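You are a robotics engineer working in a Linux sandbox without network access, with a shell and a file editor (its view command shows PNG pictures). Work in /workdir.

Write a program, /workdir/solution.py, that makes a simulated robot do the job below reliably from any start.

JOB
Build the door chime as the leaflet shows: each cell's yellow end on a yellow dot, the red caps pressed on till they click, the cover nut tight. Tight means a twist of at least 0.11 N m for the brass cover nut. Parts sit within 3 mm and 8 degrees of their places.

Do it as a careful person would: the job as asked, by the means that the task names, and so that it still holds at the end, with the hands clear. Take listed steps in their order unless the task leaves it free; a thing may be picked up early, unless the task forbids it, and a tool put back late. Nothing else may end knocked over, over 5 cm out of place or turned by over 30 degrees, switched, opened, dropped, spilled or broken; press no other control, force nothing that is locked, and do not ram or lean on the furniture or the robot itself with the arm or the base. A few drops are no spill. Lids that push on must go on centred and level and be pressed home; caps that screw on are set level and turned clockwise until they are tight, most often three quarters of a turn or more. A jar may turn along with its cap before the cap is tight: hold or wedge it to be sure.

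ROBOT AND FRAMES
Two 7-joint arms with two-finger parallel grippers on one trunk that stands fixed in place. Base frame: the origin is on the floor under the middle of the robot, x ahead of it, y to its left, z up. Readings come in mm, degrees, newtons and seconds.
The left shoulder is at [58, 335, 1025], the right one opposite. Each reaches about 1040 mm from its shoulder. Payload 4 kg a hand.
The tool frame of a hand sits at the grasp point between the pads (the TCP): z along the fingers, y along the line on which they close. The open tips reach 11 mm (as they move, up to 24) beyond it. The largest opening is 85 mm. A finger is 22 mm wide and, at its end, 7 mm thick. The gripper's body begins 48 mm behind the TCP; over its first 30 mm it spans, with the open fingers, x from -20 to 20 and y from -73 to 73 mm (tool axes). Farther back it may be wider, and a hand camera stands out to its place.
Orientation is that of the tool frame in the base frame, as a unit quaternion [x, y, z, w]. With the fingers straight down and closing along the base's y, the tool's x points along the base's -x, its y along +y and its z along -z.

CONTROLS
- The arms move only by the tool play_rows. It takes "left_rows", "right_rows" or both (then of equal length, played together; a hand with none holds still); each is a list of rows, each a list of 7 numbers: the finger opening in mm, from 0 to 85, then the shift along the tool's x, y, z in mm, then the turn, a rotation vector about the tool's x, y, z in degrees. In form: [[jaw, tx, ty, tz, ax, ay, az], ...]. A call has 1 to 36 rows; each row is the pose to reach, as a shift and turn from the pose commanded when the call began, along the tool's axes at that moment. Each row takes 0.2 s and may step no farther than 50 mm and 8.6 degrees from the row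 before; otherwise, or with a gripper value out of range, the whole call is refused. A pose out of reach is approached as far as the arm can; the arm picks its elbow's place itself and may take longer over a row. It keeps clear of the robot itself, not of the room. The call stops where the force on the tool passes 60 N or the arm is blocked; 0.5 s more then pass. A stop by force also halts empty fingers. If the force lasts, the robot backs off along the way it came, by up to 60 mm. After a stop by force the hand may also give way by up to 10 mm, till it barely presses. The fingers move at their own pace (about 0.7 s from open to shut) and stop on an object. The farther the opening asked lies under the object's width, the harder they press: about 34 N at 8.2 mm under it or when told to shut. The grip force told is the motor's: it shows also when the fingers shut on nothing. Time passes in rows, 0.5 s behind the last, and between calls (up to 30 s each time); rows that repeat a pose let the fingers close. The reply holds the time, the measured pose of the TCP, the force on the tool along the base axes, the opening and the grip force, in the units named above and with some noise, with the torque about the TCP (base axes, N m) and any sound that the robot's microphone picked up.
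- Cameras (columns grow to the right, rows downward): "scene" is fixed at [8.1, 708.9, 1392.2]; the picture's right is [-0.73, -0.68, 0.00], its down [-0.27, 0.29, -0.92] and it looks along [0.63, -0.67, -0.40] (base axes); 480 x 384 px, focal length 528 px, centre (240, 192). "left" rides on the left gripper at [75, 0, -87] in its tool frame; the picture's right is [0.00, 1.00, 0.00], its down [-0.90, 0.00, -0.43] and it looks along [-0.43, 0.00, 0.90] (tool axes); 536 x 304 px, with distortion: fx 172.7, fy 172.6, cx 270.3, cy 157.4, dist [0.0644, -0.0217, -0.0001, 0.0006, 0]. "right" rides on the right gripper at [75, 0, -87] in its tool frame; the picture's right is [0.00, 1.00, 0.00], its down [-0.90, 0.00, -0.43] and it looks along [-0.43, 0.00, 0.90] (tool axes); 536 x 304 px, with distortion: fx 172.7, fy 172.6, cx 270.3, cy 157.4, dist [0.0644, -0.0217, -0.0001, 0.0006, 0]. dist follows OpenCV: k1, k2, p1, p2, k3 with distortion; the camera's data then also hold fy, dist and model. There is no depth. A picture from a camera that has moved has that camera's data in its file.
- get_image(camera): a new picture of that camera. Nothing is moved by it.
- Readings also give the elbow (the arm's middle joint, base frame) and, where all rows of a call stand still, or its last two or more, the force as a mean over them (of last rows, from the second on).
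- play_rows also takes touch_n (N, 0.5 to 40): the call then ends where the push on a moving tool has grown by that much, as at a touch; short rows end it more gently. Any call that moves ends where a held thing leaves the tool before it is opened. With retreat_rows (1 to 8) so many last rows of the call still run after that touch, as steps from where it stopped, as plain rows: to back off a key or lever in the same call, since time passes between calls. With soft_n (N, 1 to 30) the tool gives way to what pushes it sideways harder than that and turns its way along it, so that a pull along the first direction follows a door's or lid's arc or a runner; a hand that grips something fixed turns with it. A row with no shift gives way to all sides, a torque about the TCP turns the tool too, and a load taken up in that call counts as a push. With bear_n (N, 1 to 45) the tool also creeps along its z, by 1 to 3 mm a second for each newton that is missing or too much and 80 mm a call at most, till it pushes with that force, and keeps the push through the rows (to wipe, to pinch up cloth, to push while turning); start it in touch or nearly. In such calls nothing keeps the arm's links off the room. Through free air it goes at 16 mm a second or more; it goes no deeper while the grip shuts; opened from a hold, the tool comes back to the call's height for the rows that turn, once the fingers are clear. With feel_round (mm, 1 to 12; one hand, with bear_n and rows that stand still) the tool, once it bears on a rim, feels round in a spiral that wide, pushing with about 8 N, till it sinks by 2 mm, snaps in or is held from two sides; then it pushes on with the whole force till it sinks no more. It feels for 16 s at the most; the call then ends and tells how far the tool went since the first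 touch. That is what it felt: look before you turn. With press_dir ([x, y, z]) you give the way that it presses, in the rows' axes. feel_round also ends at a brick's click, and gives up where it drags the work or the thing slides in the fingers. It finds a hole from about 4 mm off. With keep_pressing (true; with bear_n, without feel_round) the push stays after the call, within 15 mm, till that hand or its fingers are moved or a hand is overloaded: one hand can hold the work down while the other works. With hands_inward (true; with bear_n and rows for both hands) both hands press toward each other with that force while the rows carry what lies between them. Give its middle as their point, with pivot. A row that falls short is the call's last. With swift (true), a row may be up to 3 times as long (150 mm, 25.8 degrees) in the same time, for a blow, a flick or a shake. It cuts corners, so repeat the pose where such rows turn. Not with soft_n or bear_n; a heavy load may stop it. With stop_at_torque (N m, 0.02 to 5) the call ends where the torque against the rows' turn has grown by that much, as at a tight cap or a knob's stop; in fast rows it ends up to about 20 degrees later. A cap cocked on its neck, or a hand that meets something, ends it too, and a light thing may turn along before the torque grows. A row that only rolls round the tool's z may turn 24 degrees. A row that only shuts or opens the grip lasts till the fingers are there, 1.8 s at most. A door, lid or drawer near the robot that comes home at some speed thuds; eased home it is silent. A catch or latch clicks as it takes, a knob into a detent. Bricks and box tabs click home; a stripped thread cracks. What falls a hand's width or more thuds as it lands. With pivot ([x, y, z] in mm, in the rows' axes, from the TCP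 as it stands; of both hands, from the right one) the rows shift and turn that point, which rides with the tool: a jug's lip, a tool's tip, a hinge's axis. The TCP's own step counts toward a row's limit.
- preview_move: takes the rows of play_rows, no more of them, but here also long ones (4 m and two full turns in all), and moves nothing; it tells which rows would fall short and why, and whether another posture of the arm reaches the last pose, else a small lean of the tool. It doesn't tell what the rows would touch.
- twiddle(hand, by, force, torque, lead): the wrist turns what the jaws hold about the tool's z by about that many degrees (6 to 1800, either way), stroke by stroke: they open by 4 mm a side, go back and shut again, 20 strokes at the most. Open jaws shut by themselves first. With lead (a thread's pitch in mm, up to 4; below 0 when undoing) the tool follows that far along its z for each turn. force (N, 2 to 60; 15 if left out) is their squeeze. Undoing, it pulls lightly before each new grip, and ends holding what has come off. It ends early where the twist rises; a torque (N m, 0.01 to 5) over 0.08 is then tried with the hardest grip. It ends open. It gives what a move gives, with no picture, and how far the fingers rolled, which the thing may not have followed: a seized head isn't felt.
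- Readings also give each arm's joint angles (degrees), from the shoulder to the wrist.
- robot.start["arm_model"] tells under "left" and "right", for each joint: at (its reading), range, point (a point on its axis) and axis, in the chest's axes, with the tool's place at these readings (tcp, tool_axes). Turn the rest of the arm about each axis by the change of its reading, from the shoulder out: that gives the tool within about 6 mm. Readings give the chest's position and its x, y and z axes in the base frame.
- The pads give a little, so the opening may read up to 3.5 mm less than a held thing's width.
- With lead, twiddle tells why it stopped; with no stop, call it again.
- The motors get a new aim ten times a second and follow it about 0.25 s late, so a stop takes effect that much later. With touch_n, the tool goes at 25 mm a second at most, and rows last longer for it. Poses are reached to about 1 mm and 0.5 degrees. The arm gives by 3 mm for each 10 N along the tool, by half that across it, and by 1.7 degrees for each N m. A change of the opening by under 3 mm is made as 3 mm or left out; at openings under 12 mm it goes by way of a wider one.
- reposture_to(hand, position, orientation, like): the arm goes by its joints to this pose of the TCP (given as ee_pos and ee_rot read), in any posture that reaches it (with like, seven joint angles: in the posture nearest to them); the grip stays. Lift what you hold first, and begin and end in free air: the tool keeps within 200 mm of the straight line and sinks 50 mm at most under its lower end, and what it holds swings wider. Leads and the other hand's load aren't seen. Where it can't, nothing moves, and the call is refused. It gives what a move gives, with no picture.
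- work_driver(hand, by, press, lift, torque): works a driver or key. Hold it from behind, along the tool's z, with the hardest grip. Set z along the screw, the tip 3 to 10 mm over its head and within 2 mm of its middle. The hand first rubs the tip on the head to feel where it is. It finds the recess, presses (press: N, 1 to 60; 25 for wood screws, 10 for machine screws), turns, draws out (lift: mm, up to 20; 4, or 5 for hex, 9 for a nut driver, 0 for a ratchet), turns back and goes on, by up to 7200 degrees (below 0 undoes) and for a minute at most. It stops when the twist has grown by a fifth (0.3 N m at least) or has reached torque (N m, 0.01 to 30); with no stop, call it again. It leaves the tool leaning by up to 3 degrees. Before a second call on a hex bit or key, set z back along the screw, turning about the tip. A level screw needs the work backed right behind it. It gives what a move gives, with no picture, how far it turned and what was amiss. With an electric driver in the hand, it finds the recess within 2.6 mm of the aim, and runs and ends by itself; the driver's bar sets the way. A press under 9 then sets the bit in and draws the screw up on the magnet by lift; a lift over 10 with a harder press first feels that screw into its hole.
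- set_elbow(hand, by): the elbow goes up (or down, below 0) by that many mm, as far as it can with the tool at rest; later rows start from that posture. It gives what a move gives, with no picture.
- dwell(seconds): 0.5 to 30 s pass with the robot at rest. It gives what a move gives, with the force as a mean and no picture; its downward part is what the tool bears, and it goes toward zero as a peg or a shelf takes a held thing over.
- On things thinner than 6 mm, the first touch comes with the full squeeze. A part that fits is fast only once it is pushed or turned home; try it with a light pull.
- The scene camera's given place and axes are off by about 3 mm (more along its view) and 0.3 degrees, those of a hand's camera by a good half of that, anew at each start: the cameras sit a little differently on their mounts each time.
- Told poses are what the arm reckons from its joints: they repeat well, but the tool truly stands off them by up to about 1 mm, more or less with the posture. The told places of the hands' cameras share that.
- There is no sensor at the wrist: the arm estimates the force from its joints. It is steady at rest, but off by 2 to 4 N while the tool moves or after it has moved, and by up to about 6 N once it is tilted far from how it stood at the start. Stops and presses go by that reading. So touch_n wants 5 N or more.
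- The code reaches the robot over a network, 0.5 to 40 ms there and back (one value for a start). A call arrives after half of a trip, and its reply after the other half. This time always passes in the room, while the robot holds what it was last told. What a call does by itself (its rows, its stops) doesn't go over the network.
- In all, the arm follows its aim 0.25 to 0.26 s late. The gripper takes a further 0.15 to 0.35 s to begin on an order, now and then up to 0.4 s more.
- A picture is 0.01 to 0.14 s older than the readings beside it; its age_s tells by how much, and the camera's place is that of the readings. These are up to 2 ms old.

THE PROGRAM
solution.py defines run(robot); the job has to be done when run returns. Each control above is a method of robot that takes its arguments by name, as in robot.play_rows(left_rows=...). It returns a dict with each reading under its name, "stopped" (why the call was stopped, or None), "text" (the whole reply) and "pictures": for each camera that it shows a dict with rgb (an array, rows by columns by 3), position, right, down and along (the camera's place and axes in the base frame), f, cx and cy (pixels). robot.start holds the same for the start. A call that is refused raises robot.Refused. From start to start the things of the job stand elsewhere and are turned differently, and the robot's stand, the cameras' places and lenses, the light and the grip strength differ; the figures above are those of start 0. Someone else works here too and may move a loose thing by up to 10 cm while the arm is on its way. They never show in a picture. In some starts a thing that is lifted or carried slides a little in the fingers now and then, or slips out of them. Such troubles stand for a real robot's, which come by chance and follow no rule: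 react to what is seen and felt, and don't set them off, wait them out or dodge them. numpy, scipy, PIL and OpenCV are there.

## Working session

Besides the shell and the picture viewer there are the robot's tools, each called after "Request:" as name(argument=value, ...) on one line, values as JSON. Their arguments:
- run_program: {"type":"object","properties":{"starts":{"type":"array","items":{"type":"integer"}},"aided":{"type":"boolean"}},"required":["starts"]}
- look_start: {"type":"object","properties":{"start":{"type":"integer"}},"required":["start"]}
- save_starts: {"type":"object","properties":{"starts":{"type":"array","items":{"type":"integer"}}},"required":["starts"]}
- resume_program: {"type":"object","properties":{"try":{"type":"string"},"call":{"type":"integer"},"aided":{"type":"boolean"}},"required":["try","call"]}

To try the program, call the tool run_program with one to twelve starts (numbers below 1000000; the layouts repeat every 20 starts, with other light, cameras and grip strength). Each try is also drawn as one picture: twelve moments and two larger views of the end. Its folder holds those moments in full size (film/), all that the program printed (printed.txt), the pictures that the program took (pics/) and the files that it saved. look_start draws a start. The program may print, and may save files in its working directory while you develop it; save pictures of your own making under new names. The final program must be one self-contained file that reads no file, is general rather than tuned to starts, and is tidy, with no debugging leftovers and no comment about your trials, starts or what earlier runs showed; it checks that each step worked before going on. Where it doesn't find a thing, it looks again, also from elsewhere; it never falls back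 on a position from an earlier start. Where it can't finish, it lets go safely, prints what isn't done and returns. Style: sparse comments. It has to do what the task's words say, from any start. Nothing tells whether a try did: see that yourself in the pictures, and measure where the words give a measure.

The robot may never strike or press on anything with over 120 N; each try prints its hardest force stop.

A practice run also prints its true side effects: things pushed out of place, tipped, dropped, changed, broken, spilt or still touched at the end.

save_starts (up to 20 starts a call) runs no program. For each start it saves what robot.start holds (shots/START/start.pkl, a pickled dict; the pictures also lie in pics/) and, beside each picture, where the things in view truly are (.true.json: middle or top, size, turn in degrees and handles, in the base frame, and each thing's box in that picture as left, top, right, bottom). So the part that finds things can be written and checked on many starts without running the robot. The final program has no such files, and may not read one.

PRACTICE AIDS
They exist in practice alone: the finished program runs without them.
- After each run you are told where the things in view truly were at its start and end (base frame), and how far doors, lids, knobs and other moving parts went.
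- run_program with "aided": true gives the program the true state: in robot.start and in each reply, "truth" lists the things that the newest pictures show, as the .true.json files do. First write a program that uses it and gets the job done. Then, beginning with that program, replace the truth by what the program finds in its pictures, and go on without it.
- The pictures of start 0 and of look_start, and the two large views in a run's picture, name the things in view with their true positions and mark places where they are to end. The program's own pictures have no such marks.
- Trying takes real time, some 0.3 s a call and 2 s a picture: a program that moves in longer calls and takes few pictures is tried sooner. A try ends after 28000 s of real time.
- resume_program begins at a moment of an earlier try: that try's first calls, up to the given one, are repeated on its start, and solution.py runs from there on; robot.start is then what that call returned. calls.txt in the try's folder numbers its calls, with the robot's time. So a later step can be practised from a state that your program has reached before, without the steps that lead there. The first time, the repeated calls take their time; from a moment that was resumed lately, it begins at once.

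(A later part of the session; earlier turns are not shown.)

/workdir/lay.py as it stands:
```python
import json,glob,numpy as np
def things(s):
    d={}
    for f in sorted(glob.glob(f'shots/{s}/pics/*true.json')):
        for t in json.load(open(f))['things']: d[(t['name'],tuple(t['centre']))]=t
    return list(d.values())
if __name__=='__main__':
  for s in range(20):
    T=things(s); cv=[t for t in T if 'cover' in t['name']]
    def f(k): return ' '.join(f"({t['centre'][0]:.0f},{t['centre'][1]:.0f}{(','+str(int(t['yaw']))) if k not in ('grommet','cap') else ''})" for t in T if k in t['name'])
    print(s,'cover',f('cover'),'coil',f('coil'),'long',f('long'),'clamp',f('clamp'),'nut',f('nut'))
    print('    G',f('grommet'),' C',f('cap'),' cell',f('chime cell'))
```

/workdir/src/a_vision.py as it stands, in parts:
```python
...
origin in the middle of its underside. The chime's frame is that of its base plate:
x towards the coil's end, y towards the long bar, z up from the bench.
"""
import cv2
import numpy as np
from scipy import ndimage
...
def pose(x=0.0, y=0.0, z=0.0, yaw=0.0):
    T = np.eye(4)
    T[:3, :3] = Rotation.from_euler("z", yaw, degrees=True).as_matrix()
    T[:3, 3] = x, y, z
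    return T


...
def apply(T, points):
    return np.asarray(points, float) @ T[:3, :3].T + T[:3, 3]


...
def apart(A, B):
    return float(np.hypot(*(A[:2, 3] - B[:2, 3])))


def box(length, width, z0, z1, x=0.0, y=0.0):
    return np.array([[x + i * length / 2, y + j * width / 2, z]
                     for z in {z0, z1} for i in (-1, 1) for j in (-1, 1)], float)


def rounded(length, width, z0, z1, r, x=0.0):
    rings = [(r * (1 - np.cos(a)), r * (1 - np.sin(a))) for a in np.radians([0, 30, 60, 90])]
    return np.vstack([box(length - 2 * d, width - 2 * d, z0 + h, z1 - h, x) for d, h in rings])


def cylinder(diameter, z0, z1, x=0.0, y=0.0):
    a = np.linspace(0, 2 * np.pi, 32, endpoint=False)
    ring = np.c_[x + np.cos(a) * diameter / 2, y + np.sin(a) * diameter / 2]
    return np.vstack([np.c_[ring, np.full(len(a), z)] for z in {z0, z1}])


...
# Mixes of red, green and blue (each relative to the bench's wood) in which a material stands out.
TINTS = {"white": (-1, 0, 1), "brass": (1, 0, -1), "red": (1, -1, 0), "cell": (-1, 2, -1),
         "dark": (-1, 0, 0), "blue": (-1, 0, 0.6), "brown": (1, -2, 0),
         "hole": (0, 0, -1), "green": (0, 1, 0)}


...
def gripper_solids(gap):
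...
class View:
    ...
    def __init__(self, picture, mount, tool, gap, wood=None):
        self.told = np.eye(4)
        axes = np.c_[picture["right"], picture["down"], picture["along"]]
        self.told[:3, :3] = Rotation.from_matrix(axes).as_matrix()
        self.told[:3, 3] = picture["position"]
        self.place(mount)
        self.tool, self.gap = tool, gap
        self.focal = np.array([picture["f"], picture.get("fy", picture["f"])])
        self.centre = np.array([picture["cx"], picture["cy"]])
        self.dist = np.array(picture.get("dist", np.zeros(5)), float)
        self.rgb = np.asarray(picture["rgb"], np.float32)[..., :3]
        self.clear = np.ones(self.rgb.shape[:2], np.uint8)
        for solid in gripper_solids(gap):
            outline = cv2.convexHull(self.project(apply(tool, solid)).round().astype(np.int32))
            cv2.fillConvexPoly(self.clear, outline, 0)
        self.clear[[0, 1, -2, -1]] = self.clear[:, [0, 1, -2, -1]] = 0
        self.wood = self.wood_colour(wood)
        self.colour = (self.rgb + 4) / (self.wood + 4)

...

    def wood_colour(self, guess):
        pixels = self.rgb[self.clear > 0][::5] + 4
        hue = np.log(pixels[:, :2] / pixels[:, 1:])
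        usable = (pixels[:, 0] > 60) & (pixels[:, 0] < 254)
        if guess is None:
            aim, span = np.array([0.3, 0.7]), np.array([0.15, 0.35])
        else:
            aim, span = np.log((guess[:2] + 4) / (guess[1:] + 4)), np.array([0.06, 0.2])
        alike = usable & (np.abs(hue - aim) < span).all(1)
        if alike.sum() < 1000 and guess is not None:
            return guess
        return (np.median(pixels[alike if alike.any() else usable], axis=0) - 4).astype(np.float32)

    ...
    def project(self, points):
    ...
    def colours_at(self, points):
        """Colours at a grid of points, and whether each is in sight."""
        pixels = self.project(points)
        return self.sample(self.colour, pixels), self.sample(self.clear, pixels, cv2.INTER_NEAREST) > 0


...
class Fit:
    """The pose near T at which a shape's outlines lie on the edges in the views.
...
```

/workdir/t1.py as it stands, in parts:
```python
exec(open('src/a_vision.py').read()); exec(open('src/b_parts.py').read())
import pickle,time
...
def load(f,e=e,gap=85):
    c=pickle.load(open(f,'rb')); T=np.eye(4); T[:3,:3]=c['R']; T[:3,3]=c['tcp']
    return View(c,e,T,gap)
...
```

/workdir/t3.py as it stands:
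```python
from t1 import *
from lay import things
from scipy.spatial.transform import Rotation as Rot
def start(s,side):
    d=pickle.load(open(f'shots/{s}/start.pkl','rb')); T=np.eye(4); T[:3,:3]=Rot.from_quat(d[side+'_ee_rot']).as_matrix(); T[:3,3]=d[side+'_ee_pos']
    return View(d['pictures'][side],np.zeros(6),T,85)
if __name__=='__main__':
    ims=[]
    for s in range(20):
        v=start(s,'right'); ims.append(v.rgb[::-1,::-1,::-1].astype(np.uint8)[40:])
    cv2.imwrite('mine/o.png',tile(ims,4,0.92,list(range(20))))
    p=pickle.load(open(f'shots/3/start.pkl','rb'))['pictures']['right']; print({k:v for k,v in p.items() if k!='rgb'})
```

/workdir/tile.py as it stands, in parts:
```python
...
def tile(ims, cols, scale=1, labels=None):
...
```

View /workdir/mine/o.png

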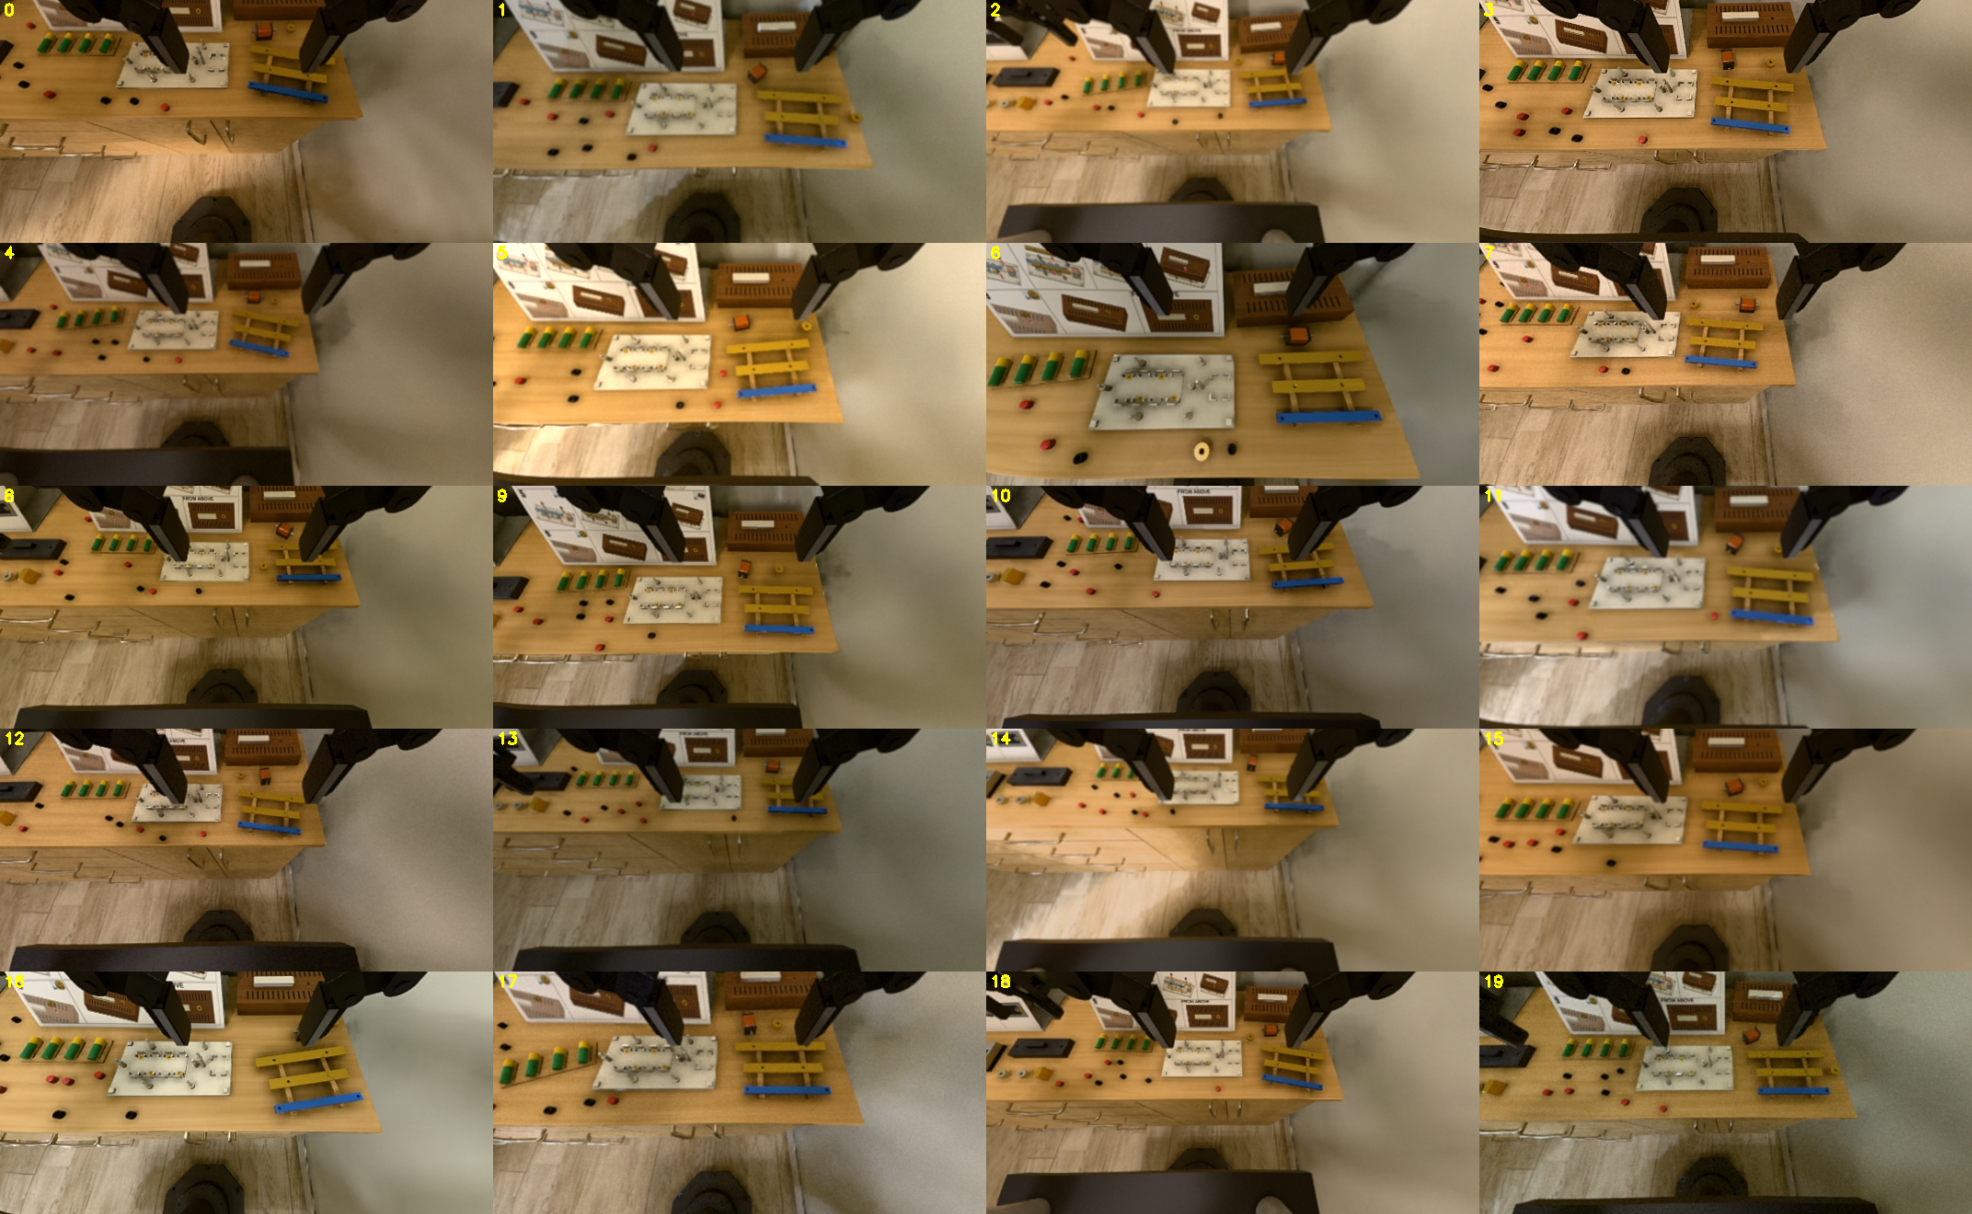

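```bash
cd /workdir; cat > t4.py <<'E'
from t3 import *
V=[load(f'runs/004_start5/r{k}.pkl') for k in (26,31,39)]+[start(6,'right'),start(17,'right')]
ims=[]
for v in V:
    c=v.colour; r,g,b=c[...,0],c[...,1],c[...,2]
    maps=[None,r-b,g-b,2*g-r-b,(g-b)+2*(g-r)*1.5, 0.6*r+0.0*g-b]
    for m in maps[:1]+maps[2:]:
        im=v.rgb[...,::-1].astype(np.uint8) if m is None else cv2.cvtColor(np.clip(100+200*m,0,255).astype(np.uint8),cv2.COLOR_GRAY2BGR)
        ims.append(im[::-1,::-1][40:,140:])
cv2.imwrite('mine/o.png',tile(ims,5))
E
python3 t4.py
```

```text
(no output)
```

View /workdir/mine/o.png

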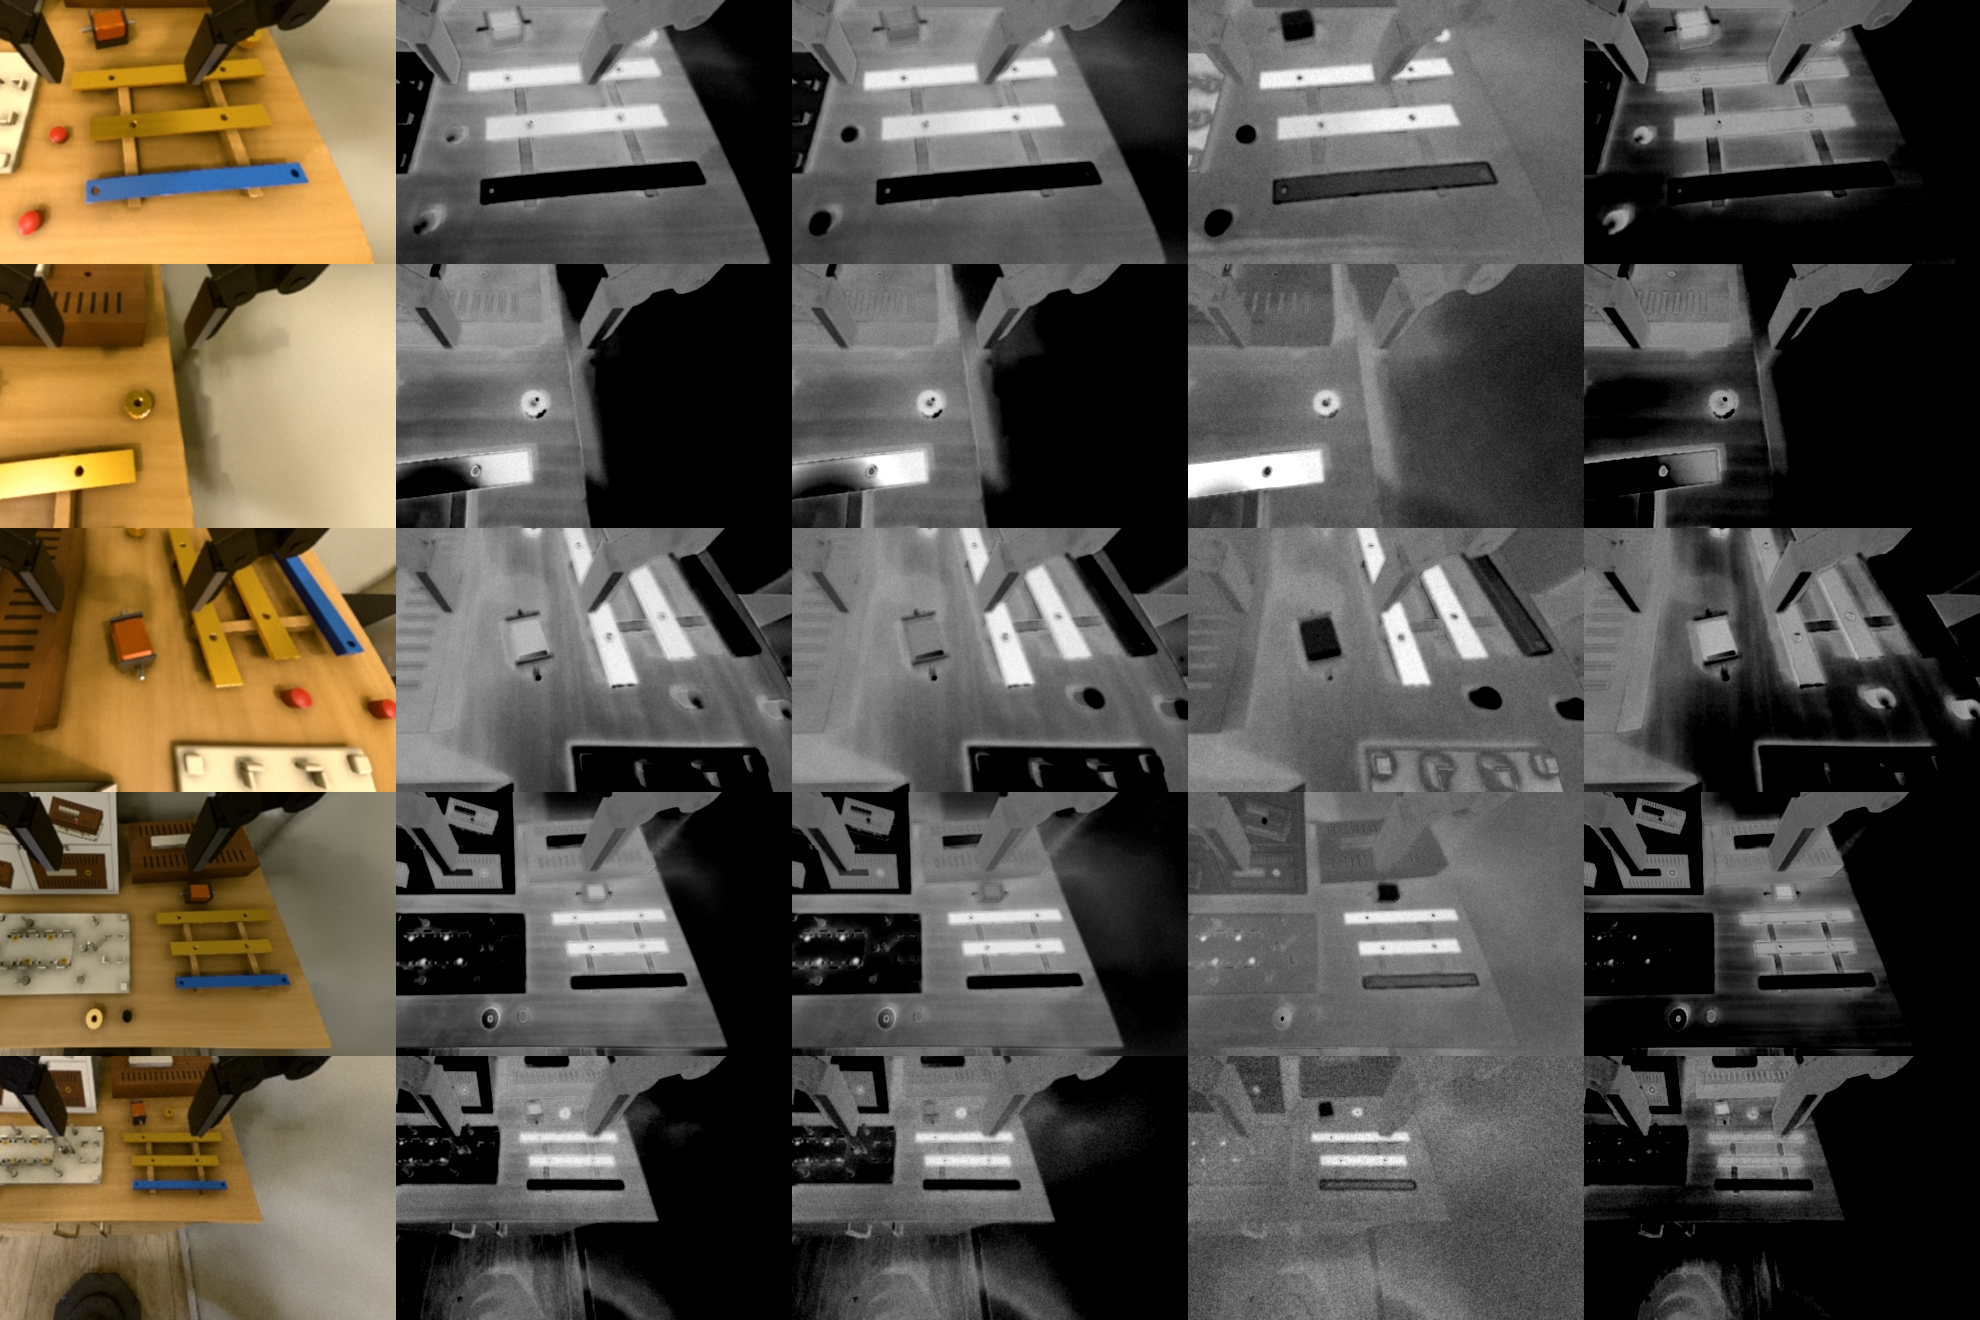

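```bash
cd /workdir; python3 - <<'E'
s=open('src/a_vision.py').read()
s=s.replace('''TINTS = {"white": (-1, 0, 1), "brass": (1, 0, -1), "red": (1, -1, 0), "cell": (-1, 2, -1),
         "dark": (-1, 0, 0), "blue": (-1, 0, 0.6), "brown": (1, -2, 0),
         "hole": (0, 0, -1), "green": (0, 1, 0)}
''','''TINTS = {"white": (-1, 0, 1), "brass": (-1.5, 2, -0.5), "red": (1, -1, 0), "cell": (-1, 2, -1),
         "dark": (-1, 0, 0), "blue": (-1, 0, 0.6), "light": (0, 1, 0),
         "not blue": (1, 0, -0.6), "not brass": (1.5, -2, 0.5)}


def ramp(value, low, high):
    return np.clip((value - low) / (high - low), 0, 1)


def likeness(colour, material):
    """From 0 to 1, how much colours (relative to the wood) look like a material."""
    r, g, b = np.moveaxis(np.maximum(colour, 0.01), -1, 0)
    warm, yellow = np.log(r / g), np.log(g / b)
    tests = {
        "wood": lambda: ramp(abs(warm), 0.22, 0.12) * ramp(yellow, -0.35, -0.2) * ramp(r, 0.2, 0.35),
        "white": lambda: ramp(yellow, -0.1, -0.25) * ramp(g, 0.55, 0.8) * ramp(warm, -0.6, -0.45),
        "dark": lambda: ramp(r, 0.45, 0.3) * ramp(warm, -0.6, -0.4) * ramp(yellow, 0.9, 0.5),
        "red": lambda: ramp(warm, 0.22, 0.42) * ramp(yellow, 0.9, 0.6) * ramp(r, 0.2, 0.35),
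        "orange": lambda: ramp(warm, 0.2, 0.35) * ramp(yellow, 0.3, 0.6) * ramp(r, 0.25, 0.4),
        "brown": lambda: ramp(warm, 0.08, 0.18) * ramp(g, 0.7, 0.5),
        "blue": lambda: ramp(warm, -0.35, -0.6) * ramp(yellow, -0.4, -0.7),
        "green": lambda: ramp(warm, -0.35, -0.65) * ramp(yellow, -0.55, -0.35),
        "brass": lambda: (ramp(4 - (3 * r + b) / g, 0.45, 0.75) * ramp(warm, -0.45, -0.3)
                          * ramp(r, 0.2, 0.35)),
    }
    return tests[material]().astype(np.float32)
''')
s=s.replace('''        self.clear = np.ones(self.rgb.shape[:2], np.uint8)
        for solid in gripper_solids(gap):
            outline = cv2.convexHull(self.project(apply(tool, solid)).round().astype(np.int32))
            cv2.fillConvexPoly(self.clear, outline, 0)
        self.clear[[0, 1, -2, -1]] = self.clear[:, [0, 1, -2, -1]] = 0
''','''        self.clear = np.pad(np.ones(np.subtract(self.rgb.shape[:2], 4), np.uint8), 2)
        self.hide(apply(tool, solid) for solid in gripper_solids(gap))
''')
s=s.replace('''    def wood_colour(self, guess):''','''    def hide(self, solids):
        for solid in solids:
            outline = cv2.convexHull(self.project(solid).round().astype(np.int32))
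            cv2.fillConvexPoly(self.clear, outline, 0)

    def without(self, solids):
        other = copy.copy(self)
        other.clear = self.clear.copy()
        other.hide(solids)
        return other

    def wood_colour(self, guess):''')
s=s.replace('import cv2\n','import copy\nfrom dataclasses import dataclass\n\nimport cv2\n',1)
open('src/a_vision.py','w').write(s)
E
cat > src/b_parts.py <<'E'


# ---------------------------------------------------------------- the kit

PLATE_TOP, BED_TOP, COLLAR_TOP, PIN_TOP, STUD_TOP = 8.0, 11.0, 14.0, 36.0, 59.3
CRADLES = (-72.0, -44.0, -16.0, 12.0)
DOT_Y = 18.5
PINS = ((-56.0, 45.0), (56.0, 45.0), (-40.0, -45.0), (40.0, -45.0))
STUD_X = 58.0


@dataclass(eq=False)
class Part:
    name: str
    size: tuple          # length, width, height
    shape: list          # convex solids, each with the tint that shows its outline
    patch: tuple         # what is searched for: material, length, width, x, z, margin
    marks: tuple = ()    # materials that show at points on its top
    period: int = 360    # the turn after which it looks the same, 0 if round
    rests: tuple = (0,)  # heights at which it may lie
    tips: float = 1.5    # where the fingertips go, over its underside
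    width: float = 14.0  # what the fingers then span
    grip_x: float = 0.0


def holes(diameter, x, z, tint):
    return [(cylinder(diameter, z, z, side * x), tint) for side in (-1, 1)]


def tone_bar(name, length, x):
    return Part(name, (length, 20, 4), [(box(length, 20, 0, 4), "brass")] + holes(6, x, 3, "not brass"),
                ("brass", length, 20, 0, 3, 4), period=180, rests=(12, 0), tips=-1.5, width=20)


PLATE = Part("base", (230, 125, 8), [(rounded(230, 125, 0, PLATE_TOP, 1.5), "white")],
             ("white", 230, 125, 0, 6, 8), period=180)
CELL = Part("cell", (50, 14.5, 14.5), [(cylinder(14.5, -25, 25)[:, [2, 1, 0]] + [0, 0, 7.25], "cell")],
            ("green", 34, 14, -8, 7.25, 6), (("brass", [(15, 0, 14), (20, 0, 14)]),),
            rests=(5, 0), tips=3.5, width=14.5)
CLAMP = Part("clamp", (158, 14, 9), [(box(158, 14, 0, 9), "blue")],
             ("blue", 158, 14, 0, 5, 6), period=180, rests=(12, 0), tips=1.5)
COIL = Part("coil", (40, 28, 30), [(box(33.5, 25, 29, 29), "red")],
            ("orange", 33, 26, 0, 26, 12), period=180, tips=17, width=26)
GROMMET = Part("grommet", (14, 14, 10), [(cylinder(13, 0.5, 9.5), "dark")],
               ("dark", 14, 14, 0, 5, 7), period=0)
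LONG_BAR = tone_bar("long bar", 190, 56)
SHORT_BAR = tone_bar("short bar", 156, 40)
CAP = Part("cap", (14, 14, 12), [(np.vstack([cylinder(13, 0, 11), cylinder(11, 12, 12)]), "red")],
           ("red", 14, 14, 0, 6, 8), period=0)
COVER = Part("cover", (230, 125, 51),
             [(rounded(95.5, 24, 36, 51, 2.5, -26), "light")]
             + [(box(3.75, 25.75, 39, 39, 12 * i - 89.5, y), "dark") for i in range(16) for y in (-39, 39)],
             ("white", 95, 24, -26, 48, 10),
             (("brown", [(x, y, 39) for x in (40, 75, 105) for y in (-18, 18)]),
              ("brown", [(-100, y, 39) for y in (-18, 0, 18)])), tips=41, width=24, grip_x=-5)
NUT = Part("nut", (22, 22, 15), [(cylinder(21.5, 0, 14.5), "brass")],
           ("brass", 20, 20, 0, 9, 9), period=0, tips=4, width=22)


def solids_of(part, T, margin=2.0):
    length, width, height = part.size
    return apply(T, box(length + 2 * margin, width + 2 * margin, 0, height + margin))


# ---------------------------------------------------------------- finding things

def patch_scores(like, seen, length, width, margin, pitch):
    """How well a rectangle along the map's rows is filled, and its surroundings are not."""
    def mean(l, w, x=0.0, y=0.0):
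        size = (int(l / pitch) | 1, int(w / pitch) | 1)
        value = (cv2.blur(like, size) + 0.03) / (cv2.blur(seen, size) + 0.06)
        return np.roll(value, (-round(y / pitch), -round(x / pitch)), (0, 1))

    end = min(0.7 * width, length / 3)
    inner = [mean(0.7 * length, 0.7 * width)]
    if length > 1.5 * width:
        inner += [mean(end, 0.7 * width, s * (length - end - 4) / 2) for s in (-1, 1)]
    outer = [mean(6, width, s * (length / 2 + margin + 3)) for s in (-1, 1)]
    outer += [mean(length, 6, 0, s * (width / 2 + margin + 3)) for s in (-1, 1)]
    whole = mean(length + 2, width + 2)
    return 0.6 * (np.min(inner, axis=0) - np.max(outer, axis=0)) + 0.4 * whole


def candidates(view, part, centre, radius):
    """Rough poses, at the height of centre and around it, where the part's patch shows."""
    material, length, width, x, z, margin = part.patch
    pitch = 2.0 if width < 50 else 4.0
    n = int((radius + length / 2 + 20) / pitch)
    X, Y = np.meshgrid(*[np.arange(-n, n + 1) * pitch] * 2)
    colour, seen = view.colours_at(np.dstack([X, Y, np.full_like(X, z)]) + centre)
    maps = np.dstack([likeness(colour, material) * seen, seen]).astype(np.float32)
    best, turn = np.zeros(X.shape, np.float32), np.zeros(X.shape)
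    for yaw in np.arange(0, 180, max(3, 500 // length)) if part.period else [0]:
        M = cv2.getRotationMatrix2D((n, n), float(yaw), 1)
        turned = cv2.warpAffine(maps, M, X.shape)
        score = patch_scores(*cv2.split(turned), length, width, margin, pitch)
        score = cv2.warpAffine(score, M, X.shape, flags=cv2.WARP_INVERSE_MAP)
        turn[score > best] = yaw
        best = np.maximum(best, score)
    best[np.hypot(X, Y) > radius] = 0
    found = []
    while best.max() > 0.45 and len(found) < 16:
        k = np.unravel_index(best.argmax(), best.shape)
        for flip in (0, 180) if x else (0,):
            found.append(pose(*centre + [X[k], Y[k], 0], turn[k] + flip) @ pose(-x))
        best[np.hypot(X - X[k], Y - Y[k]) < max(width, 0.3 * length)] = 0
    return found


def share(view, material, points):
    """How much the points that are in sight look like the material; 0.5 if none is."""
    colour, seen = view.colours_at(np.asarray(points)[None])
    return float(likeness(colour, material)[seen].mean()) if seen.any() else 0.5


def lying(views, part, T, reach=6, rise=0.0):
    return Fit(views, part.shape, T, [6, 6, rise, 0, 0, 6 if part.period else 0], reach)


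def sightings(view, part, centre, radius):
    """The fits of this part that the view shows lying around centre, a point on the bench."""
    fits = []
    for rough in candidates(view, part, centre + [0, 0, part.rests[0]], radius):
        if all(share(view, material, apply(rough, points)) > 0.4 for material, points in part.marks):
            fit = lying([view], part, rough, 4)
            if fit.score > 0.35 and apart(fit.pose, rough) < 8:
                fits.append(fit)
    return fits
E
cat > t5.py <<'E'
from t3 import *
import sys
PARTS={'grommet':GROMMET,'cap':CAP,'chime cell':CELL,'long':LONG_BAR,'short':SHORT_BAR,'clamp':CLAMP,'coil':COIL,'cover':COVER,'nut':NUT,'base':PLATE}
for s in range(int(sys.argv[1]),int(sys.argv[2])):
    T=things(s); v=start(s,'right'); out=[]; t0=time.time()
    for k,p in PARTS.items():
        fs=sightings(v,p,np.array([500,-100,905.]),450)
        tr=[t for t in T if k in t['name']]; r=[]
        for f in fs:
            d=[np.hypot(*(f.pose[:2,3]-t['centre'][:2])) for t in tr]
            r.append(f'{min(d):.0f}/{f.score:.1f}' if d and min(d)<15 else f'[{f.pose[0,3]:.0f},{f.pose[1,3]:.0f}/{f.score:.1f}]')
        out.append(k[:5]+': '+' '.join(r))
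    print(s,' | '.join(out),round(time.time()-t0,1))
E
python3 t5.py 0 10 > mine/a.txt & python3 t5.py 10 20 > mine/b.txt; wait; cat mine/a.txt mine/b.txt
```

```text
0 gromm: 5/1.0 5/1.0 4/1.0 4/1.0 | cap: 2/1.0 | chime: 5/0.7 5/0.7 5/0.9 | long: 2/0.9 | short: 2/0.9 | clamp: 1/0.9 | coil: 11/0.4 | cover:  | nut: [610,-213/0.4] [639,133/0.4] [534,-349/0.4] | base: [572,-36/0.9] 4.5
1 gromm: 3/1.0 3/1.0 4/1.0 [774,-212/0.7] [585,-51/0.6] | cap: 3/0.8 4/0.8 [454,193/0.7] 3/1.0 [791,-65/0.9] | chime: 3/0.6 | long: 2/0.8 | short: 3/0.6 | clamp: 3/0.9 | coil: 4/0.4 | cover: 2/0.9 | nut: [538,121/0.4] [534,70/0.4] [537,209/0.4] [447,-409/0.4] | base: [476,-86/1.0] 4.7
2 gromm: [579,-22/0.4] | cap: [424,283/0.6] 4/0.9 8/0.8 11/0.8 | chime:  | long:  | short:  | clamp: 2/1.0 | coil: 11/0.5 | cover: 6/0.8 | nut: [513,68/0.4] [496,158/0.4] | base: [473,-90/1.0] 4.9
3 gromm: 4/1.0 3/1.0 3/1.0 3/1.0 [550,-288/0.6] [593,-519/0.6] [578,-506/0.6] [200,127/0.5] [611,-535/0.6] [774,-139/0.7] [567,-496/0.6] [533,-120/0.6] | cap: 5/1.0 4/1.0 [362,-105/1.0] 4/1.0 | chime: 3/0.7 | long: 5/0.9 | short: 5/1.0 | clamp: 6/0.9 | coil: 2/0.6 | cover: 4/0.9 | nut: [481,-418/0.5] [502,-248/0.4] | base: [472,-87/0.9] 4.9
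4 gromm: 2/1.0 2/1.0 | cap: [382,-158/1.0] 1/0.8 1/0.8 [787,-113/0.7] 1/0.8 | chime:  | long:  | short:  | clamp: 4/1.0 | coil: 8/0.5 | cover: [688,-332/0.6] 4/0.9 | nut:  | base: [476,-136/1.0] 4.8
5 gromm: [534,-103/1.0] [667,58/0.5] 6/1.0 5/1.0 [568,-413/0.6] [197,145/0.5] | cap: [387,-232/1.0] 3/1.0 7/0.9 | chime: 7/0.9 6/0.8 6/0.8 | long: 5/0.9 | short: 4/0.9 | clamp: 4/1.0 | coil: 12/0.6 | cover: 7/0.9 | nut: [507,-436/0.6] | base: [418,-86/0.9] [797,-360/0.8] 4.9
6 gromm: 1/1.0 1/1.0 [522,-212/0.5] | cap: [398,246/1.0] 0/1.0 | chime: 1/0.8 1/0.6 [436,317/0.5] | long: 1/0.9 | short: 1/0.8 | clamp: 2/1.0 | coil: 3/0.4 | cover:  | nut: [478,-170/0.4] [429,-314/0.5] | base: [423,15/1.0] [686,228/0.5] 4.8
7 gromm: [699,112/0.6] 2/1.0 [779,-433/0.6] [736,-412/0.6] | cap: [431,49/1.0] 4/1.0 3/1.0 | chime: 4/0.9 | long:  | short:  | clamp: 2/1.0 | coil: 10/0.6 | cover: 6/0.9 | nut: [590,228/0.4] | base: [521,17/0.9] 5.0
8 gromm: 1/1.0 1/1.0 2/1.0 [528,30/0.6] | cap: 1/1.0 1/1.0 2/0.9 [622,-263/0.4] | chime: 1/0.7 [559,131/0.4] | long:  | short:  | clamp: 2/0.9 | coil: 11/0.5 | cover: 4/0.9 | nut: [591,269/0.4] | base: [523,-35/1.0] 4.9
9 gromm: 10/1.0 10/1.0 10/1.0 [783,-48/0.5] | cap: 13/1.0 [369,7/1.0] 8/1.0 12/1.0 [707,-130/0.7] | chime: 11/1.0 10/0.6 8/0.7 | long: 5/0.9 | short: 5/0.8 | clamp: 5/1.0 | coil: 8/0.8 | cover: 8/0.9 | nut: [489,59/0.4] [485,104/0.4] [388,-458/0.5] [509,-415/0.7] [441,-475/0.4] [446,-311/0.4] | base: [420,-141/1.0] [685,61/0.6] 5.3
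10 gromm: 9/1.0 7/1.0 9/1.0 | cap: 6/1.0 [429,207/1.0] 8/1.0 3/0.5 | chime: 9/1.0 6/0.8 | long: 4/0.9 | short: 4/0.9 | clamp: 5/1.0 | coil: 11/0.6 | cover:  | nut:  | base: [520,-39/0.9] 4.7
11 gromm: 3/1.0 [555,-272/0.6] 3/0.9 3/1.0 3/1.0 [627,-87/0.6] [683,-61/0.5] [711,-49/0.8] [644,-78/0.4] | cap: 2/0.9 3/0.7 [393,-228/1.0] | chime:  | long: 2/0.9 | short:  | clamp: 1/1.0 | coil: 7/0.6 | cover: 2/0.9 | nut:  | base: [473,-87/1.0] 4.9
12 gromm: [596,-239/0.4] 4/1.0 4/1.0 [664,180/0.5] 4/1.0 | cap: [421,-59/1.0] 4/0.8 | chime:  | long:  | short:  | clamp: 3/1.0 | coil: 3/0.4 | cover:  | nut: [575,281/0.4] [575,329/0.4] [577,188/0.4] | base: [521,15/0.9] 4.8
13 gromm: [554,29/0.4] 3/1.0 | cap: [475,260/0.8] 4/0.7 3/0.9 1/0.7 | chime:  | long:  | short: 3/0.6 | clamp: 1/1.0 | coil: 12/0.5 | cover: 4/0.9 | nut: [628,231/0.6] [627,322/0.4] | base:  4.7
14 gromm:  | cap: [479,59/1.0] 2/0.9 4/1.0 3/1.0 | chime:  | long:  | short: 2/0.6 | clamp: 2/1.0 | coil: 5/0.5 | cover:  | nut: [645,221/0.4] | base:  4.5
15 gromm: 2/1.0 | cap: 2/0.7 [462,210/0.7] 2/0.9 | chime:  | long: 3/0.9 | short: 3/0.9 | clamp: 1/1.0 | coil: 10/0.5 | cover: 4/0.9 | nut: [559,172/0.4] [544,-318/0.4] | base: [522,14/1.0] 5.1
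16 gromm: 4/1.0 10/1.0 5/1.0 8/1.0 [576,-98/0.4] [532,-97/0.7] [667,-60/0.8] | cap: 7/0.9 6/0.9 6/1.0 | chime:  | long: 2/0.9 | short: 1/0.9 | clamp: 2/1.0 | coil:  | cover: 5/0.9 | nut:  | base: [473,-88/0.9] 5.0
17 gromm: [605,-170/0.7] 3/1.0 4/1.0 3/1.0 [573,-13/0.6] [749,48/0.6] | cap: [440,82/0.8] | chime: 4/0.8 2/0.8 | long: 3/0.8 | short: 4/0.8 | clamp: 3/1.0 | coil: 4/0.5 | cover:  | nut: [540,223/0.4] [563,-320/0.5] [509,-307/0.5] [630,-244/0.4] | base: [526,13/0.9] [689,308/0.4] 5.1
18 gromm: [512,-32/0.8] [675,163/0.6] | cap: [388,238/0.9] 5/1.0 3/1.0 6/0.9 | chime: 6/0.9 | long:  | short:  | clamp: 1/1.0 | coil: [552,-344/0.6] | cover: [670,-333/0.7] 7/0.9 | nut:  | base: [471,-136/1.0] 5.0
19 gromm: 7/1.0 10/1.0 7/1.0 7/1.0 [584,79/0.5] [799,-130/0.4] [557,-137/0.5] [556,-232/0.4] | cap: 9/0.8 6/0.8 [406,316/0.9] 3/1.0 [776,0/0.7] | chime: 11/0.8 9/0.8 8/0.8 | long: 3/0.7 [451,-257/0.5] | short: 2/0.7 | clamp: 0/1.0 | coil: 9/0.5 | cover: [675,-175/0.7] 8/0.8 | nut: [542,233/0.4] [539,184/0.4] [463,-351/0.5] [457,-299/0.5] [503,-313/0.5] [454,-174/0.5] | base: [471,12/0.9] 5.1
```

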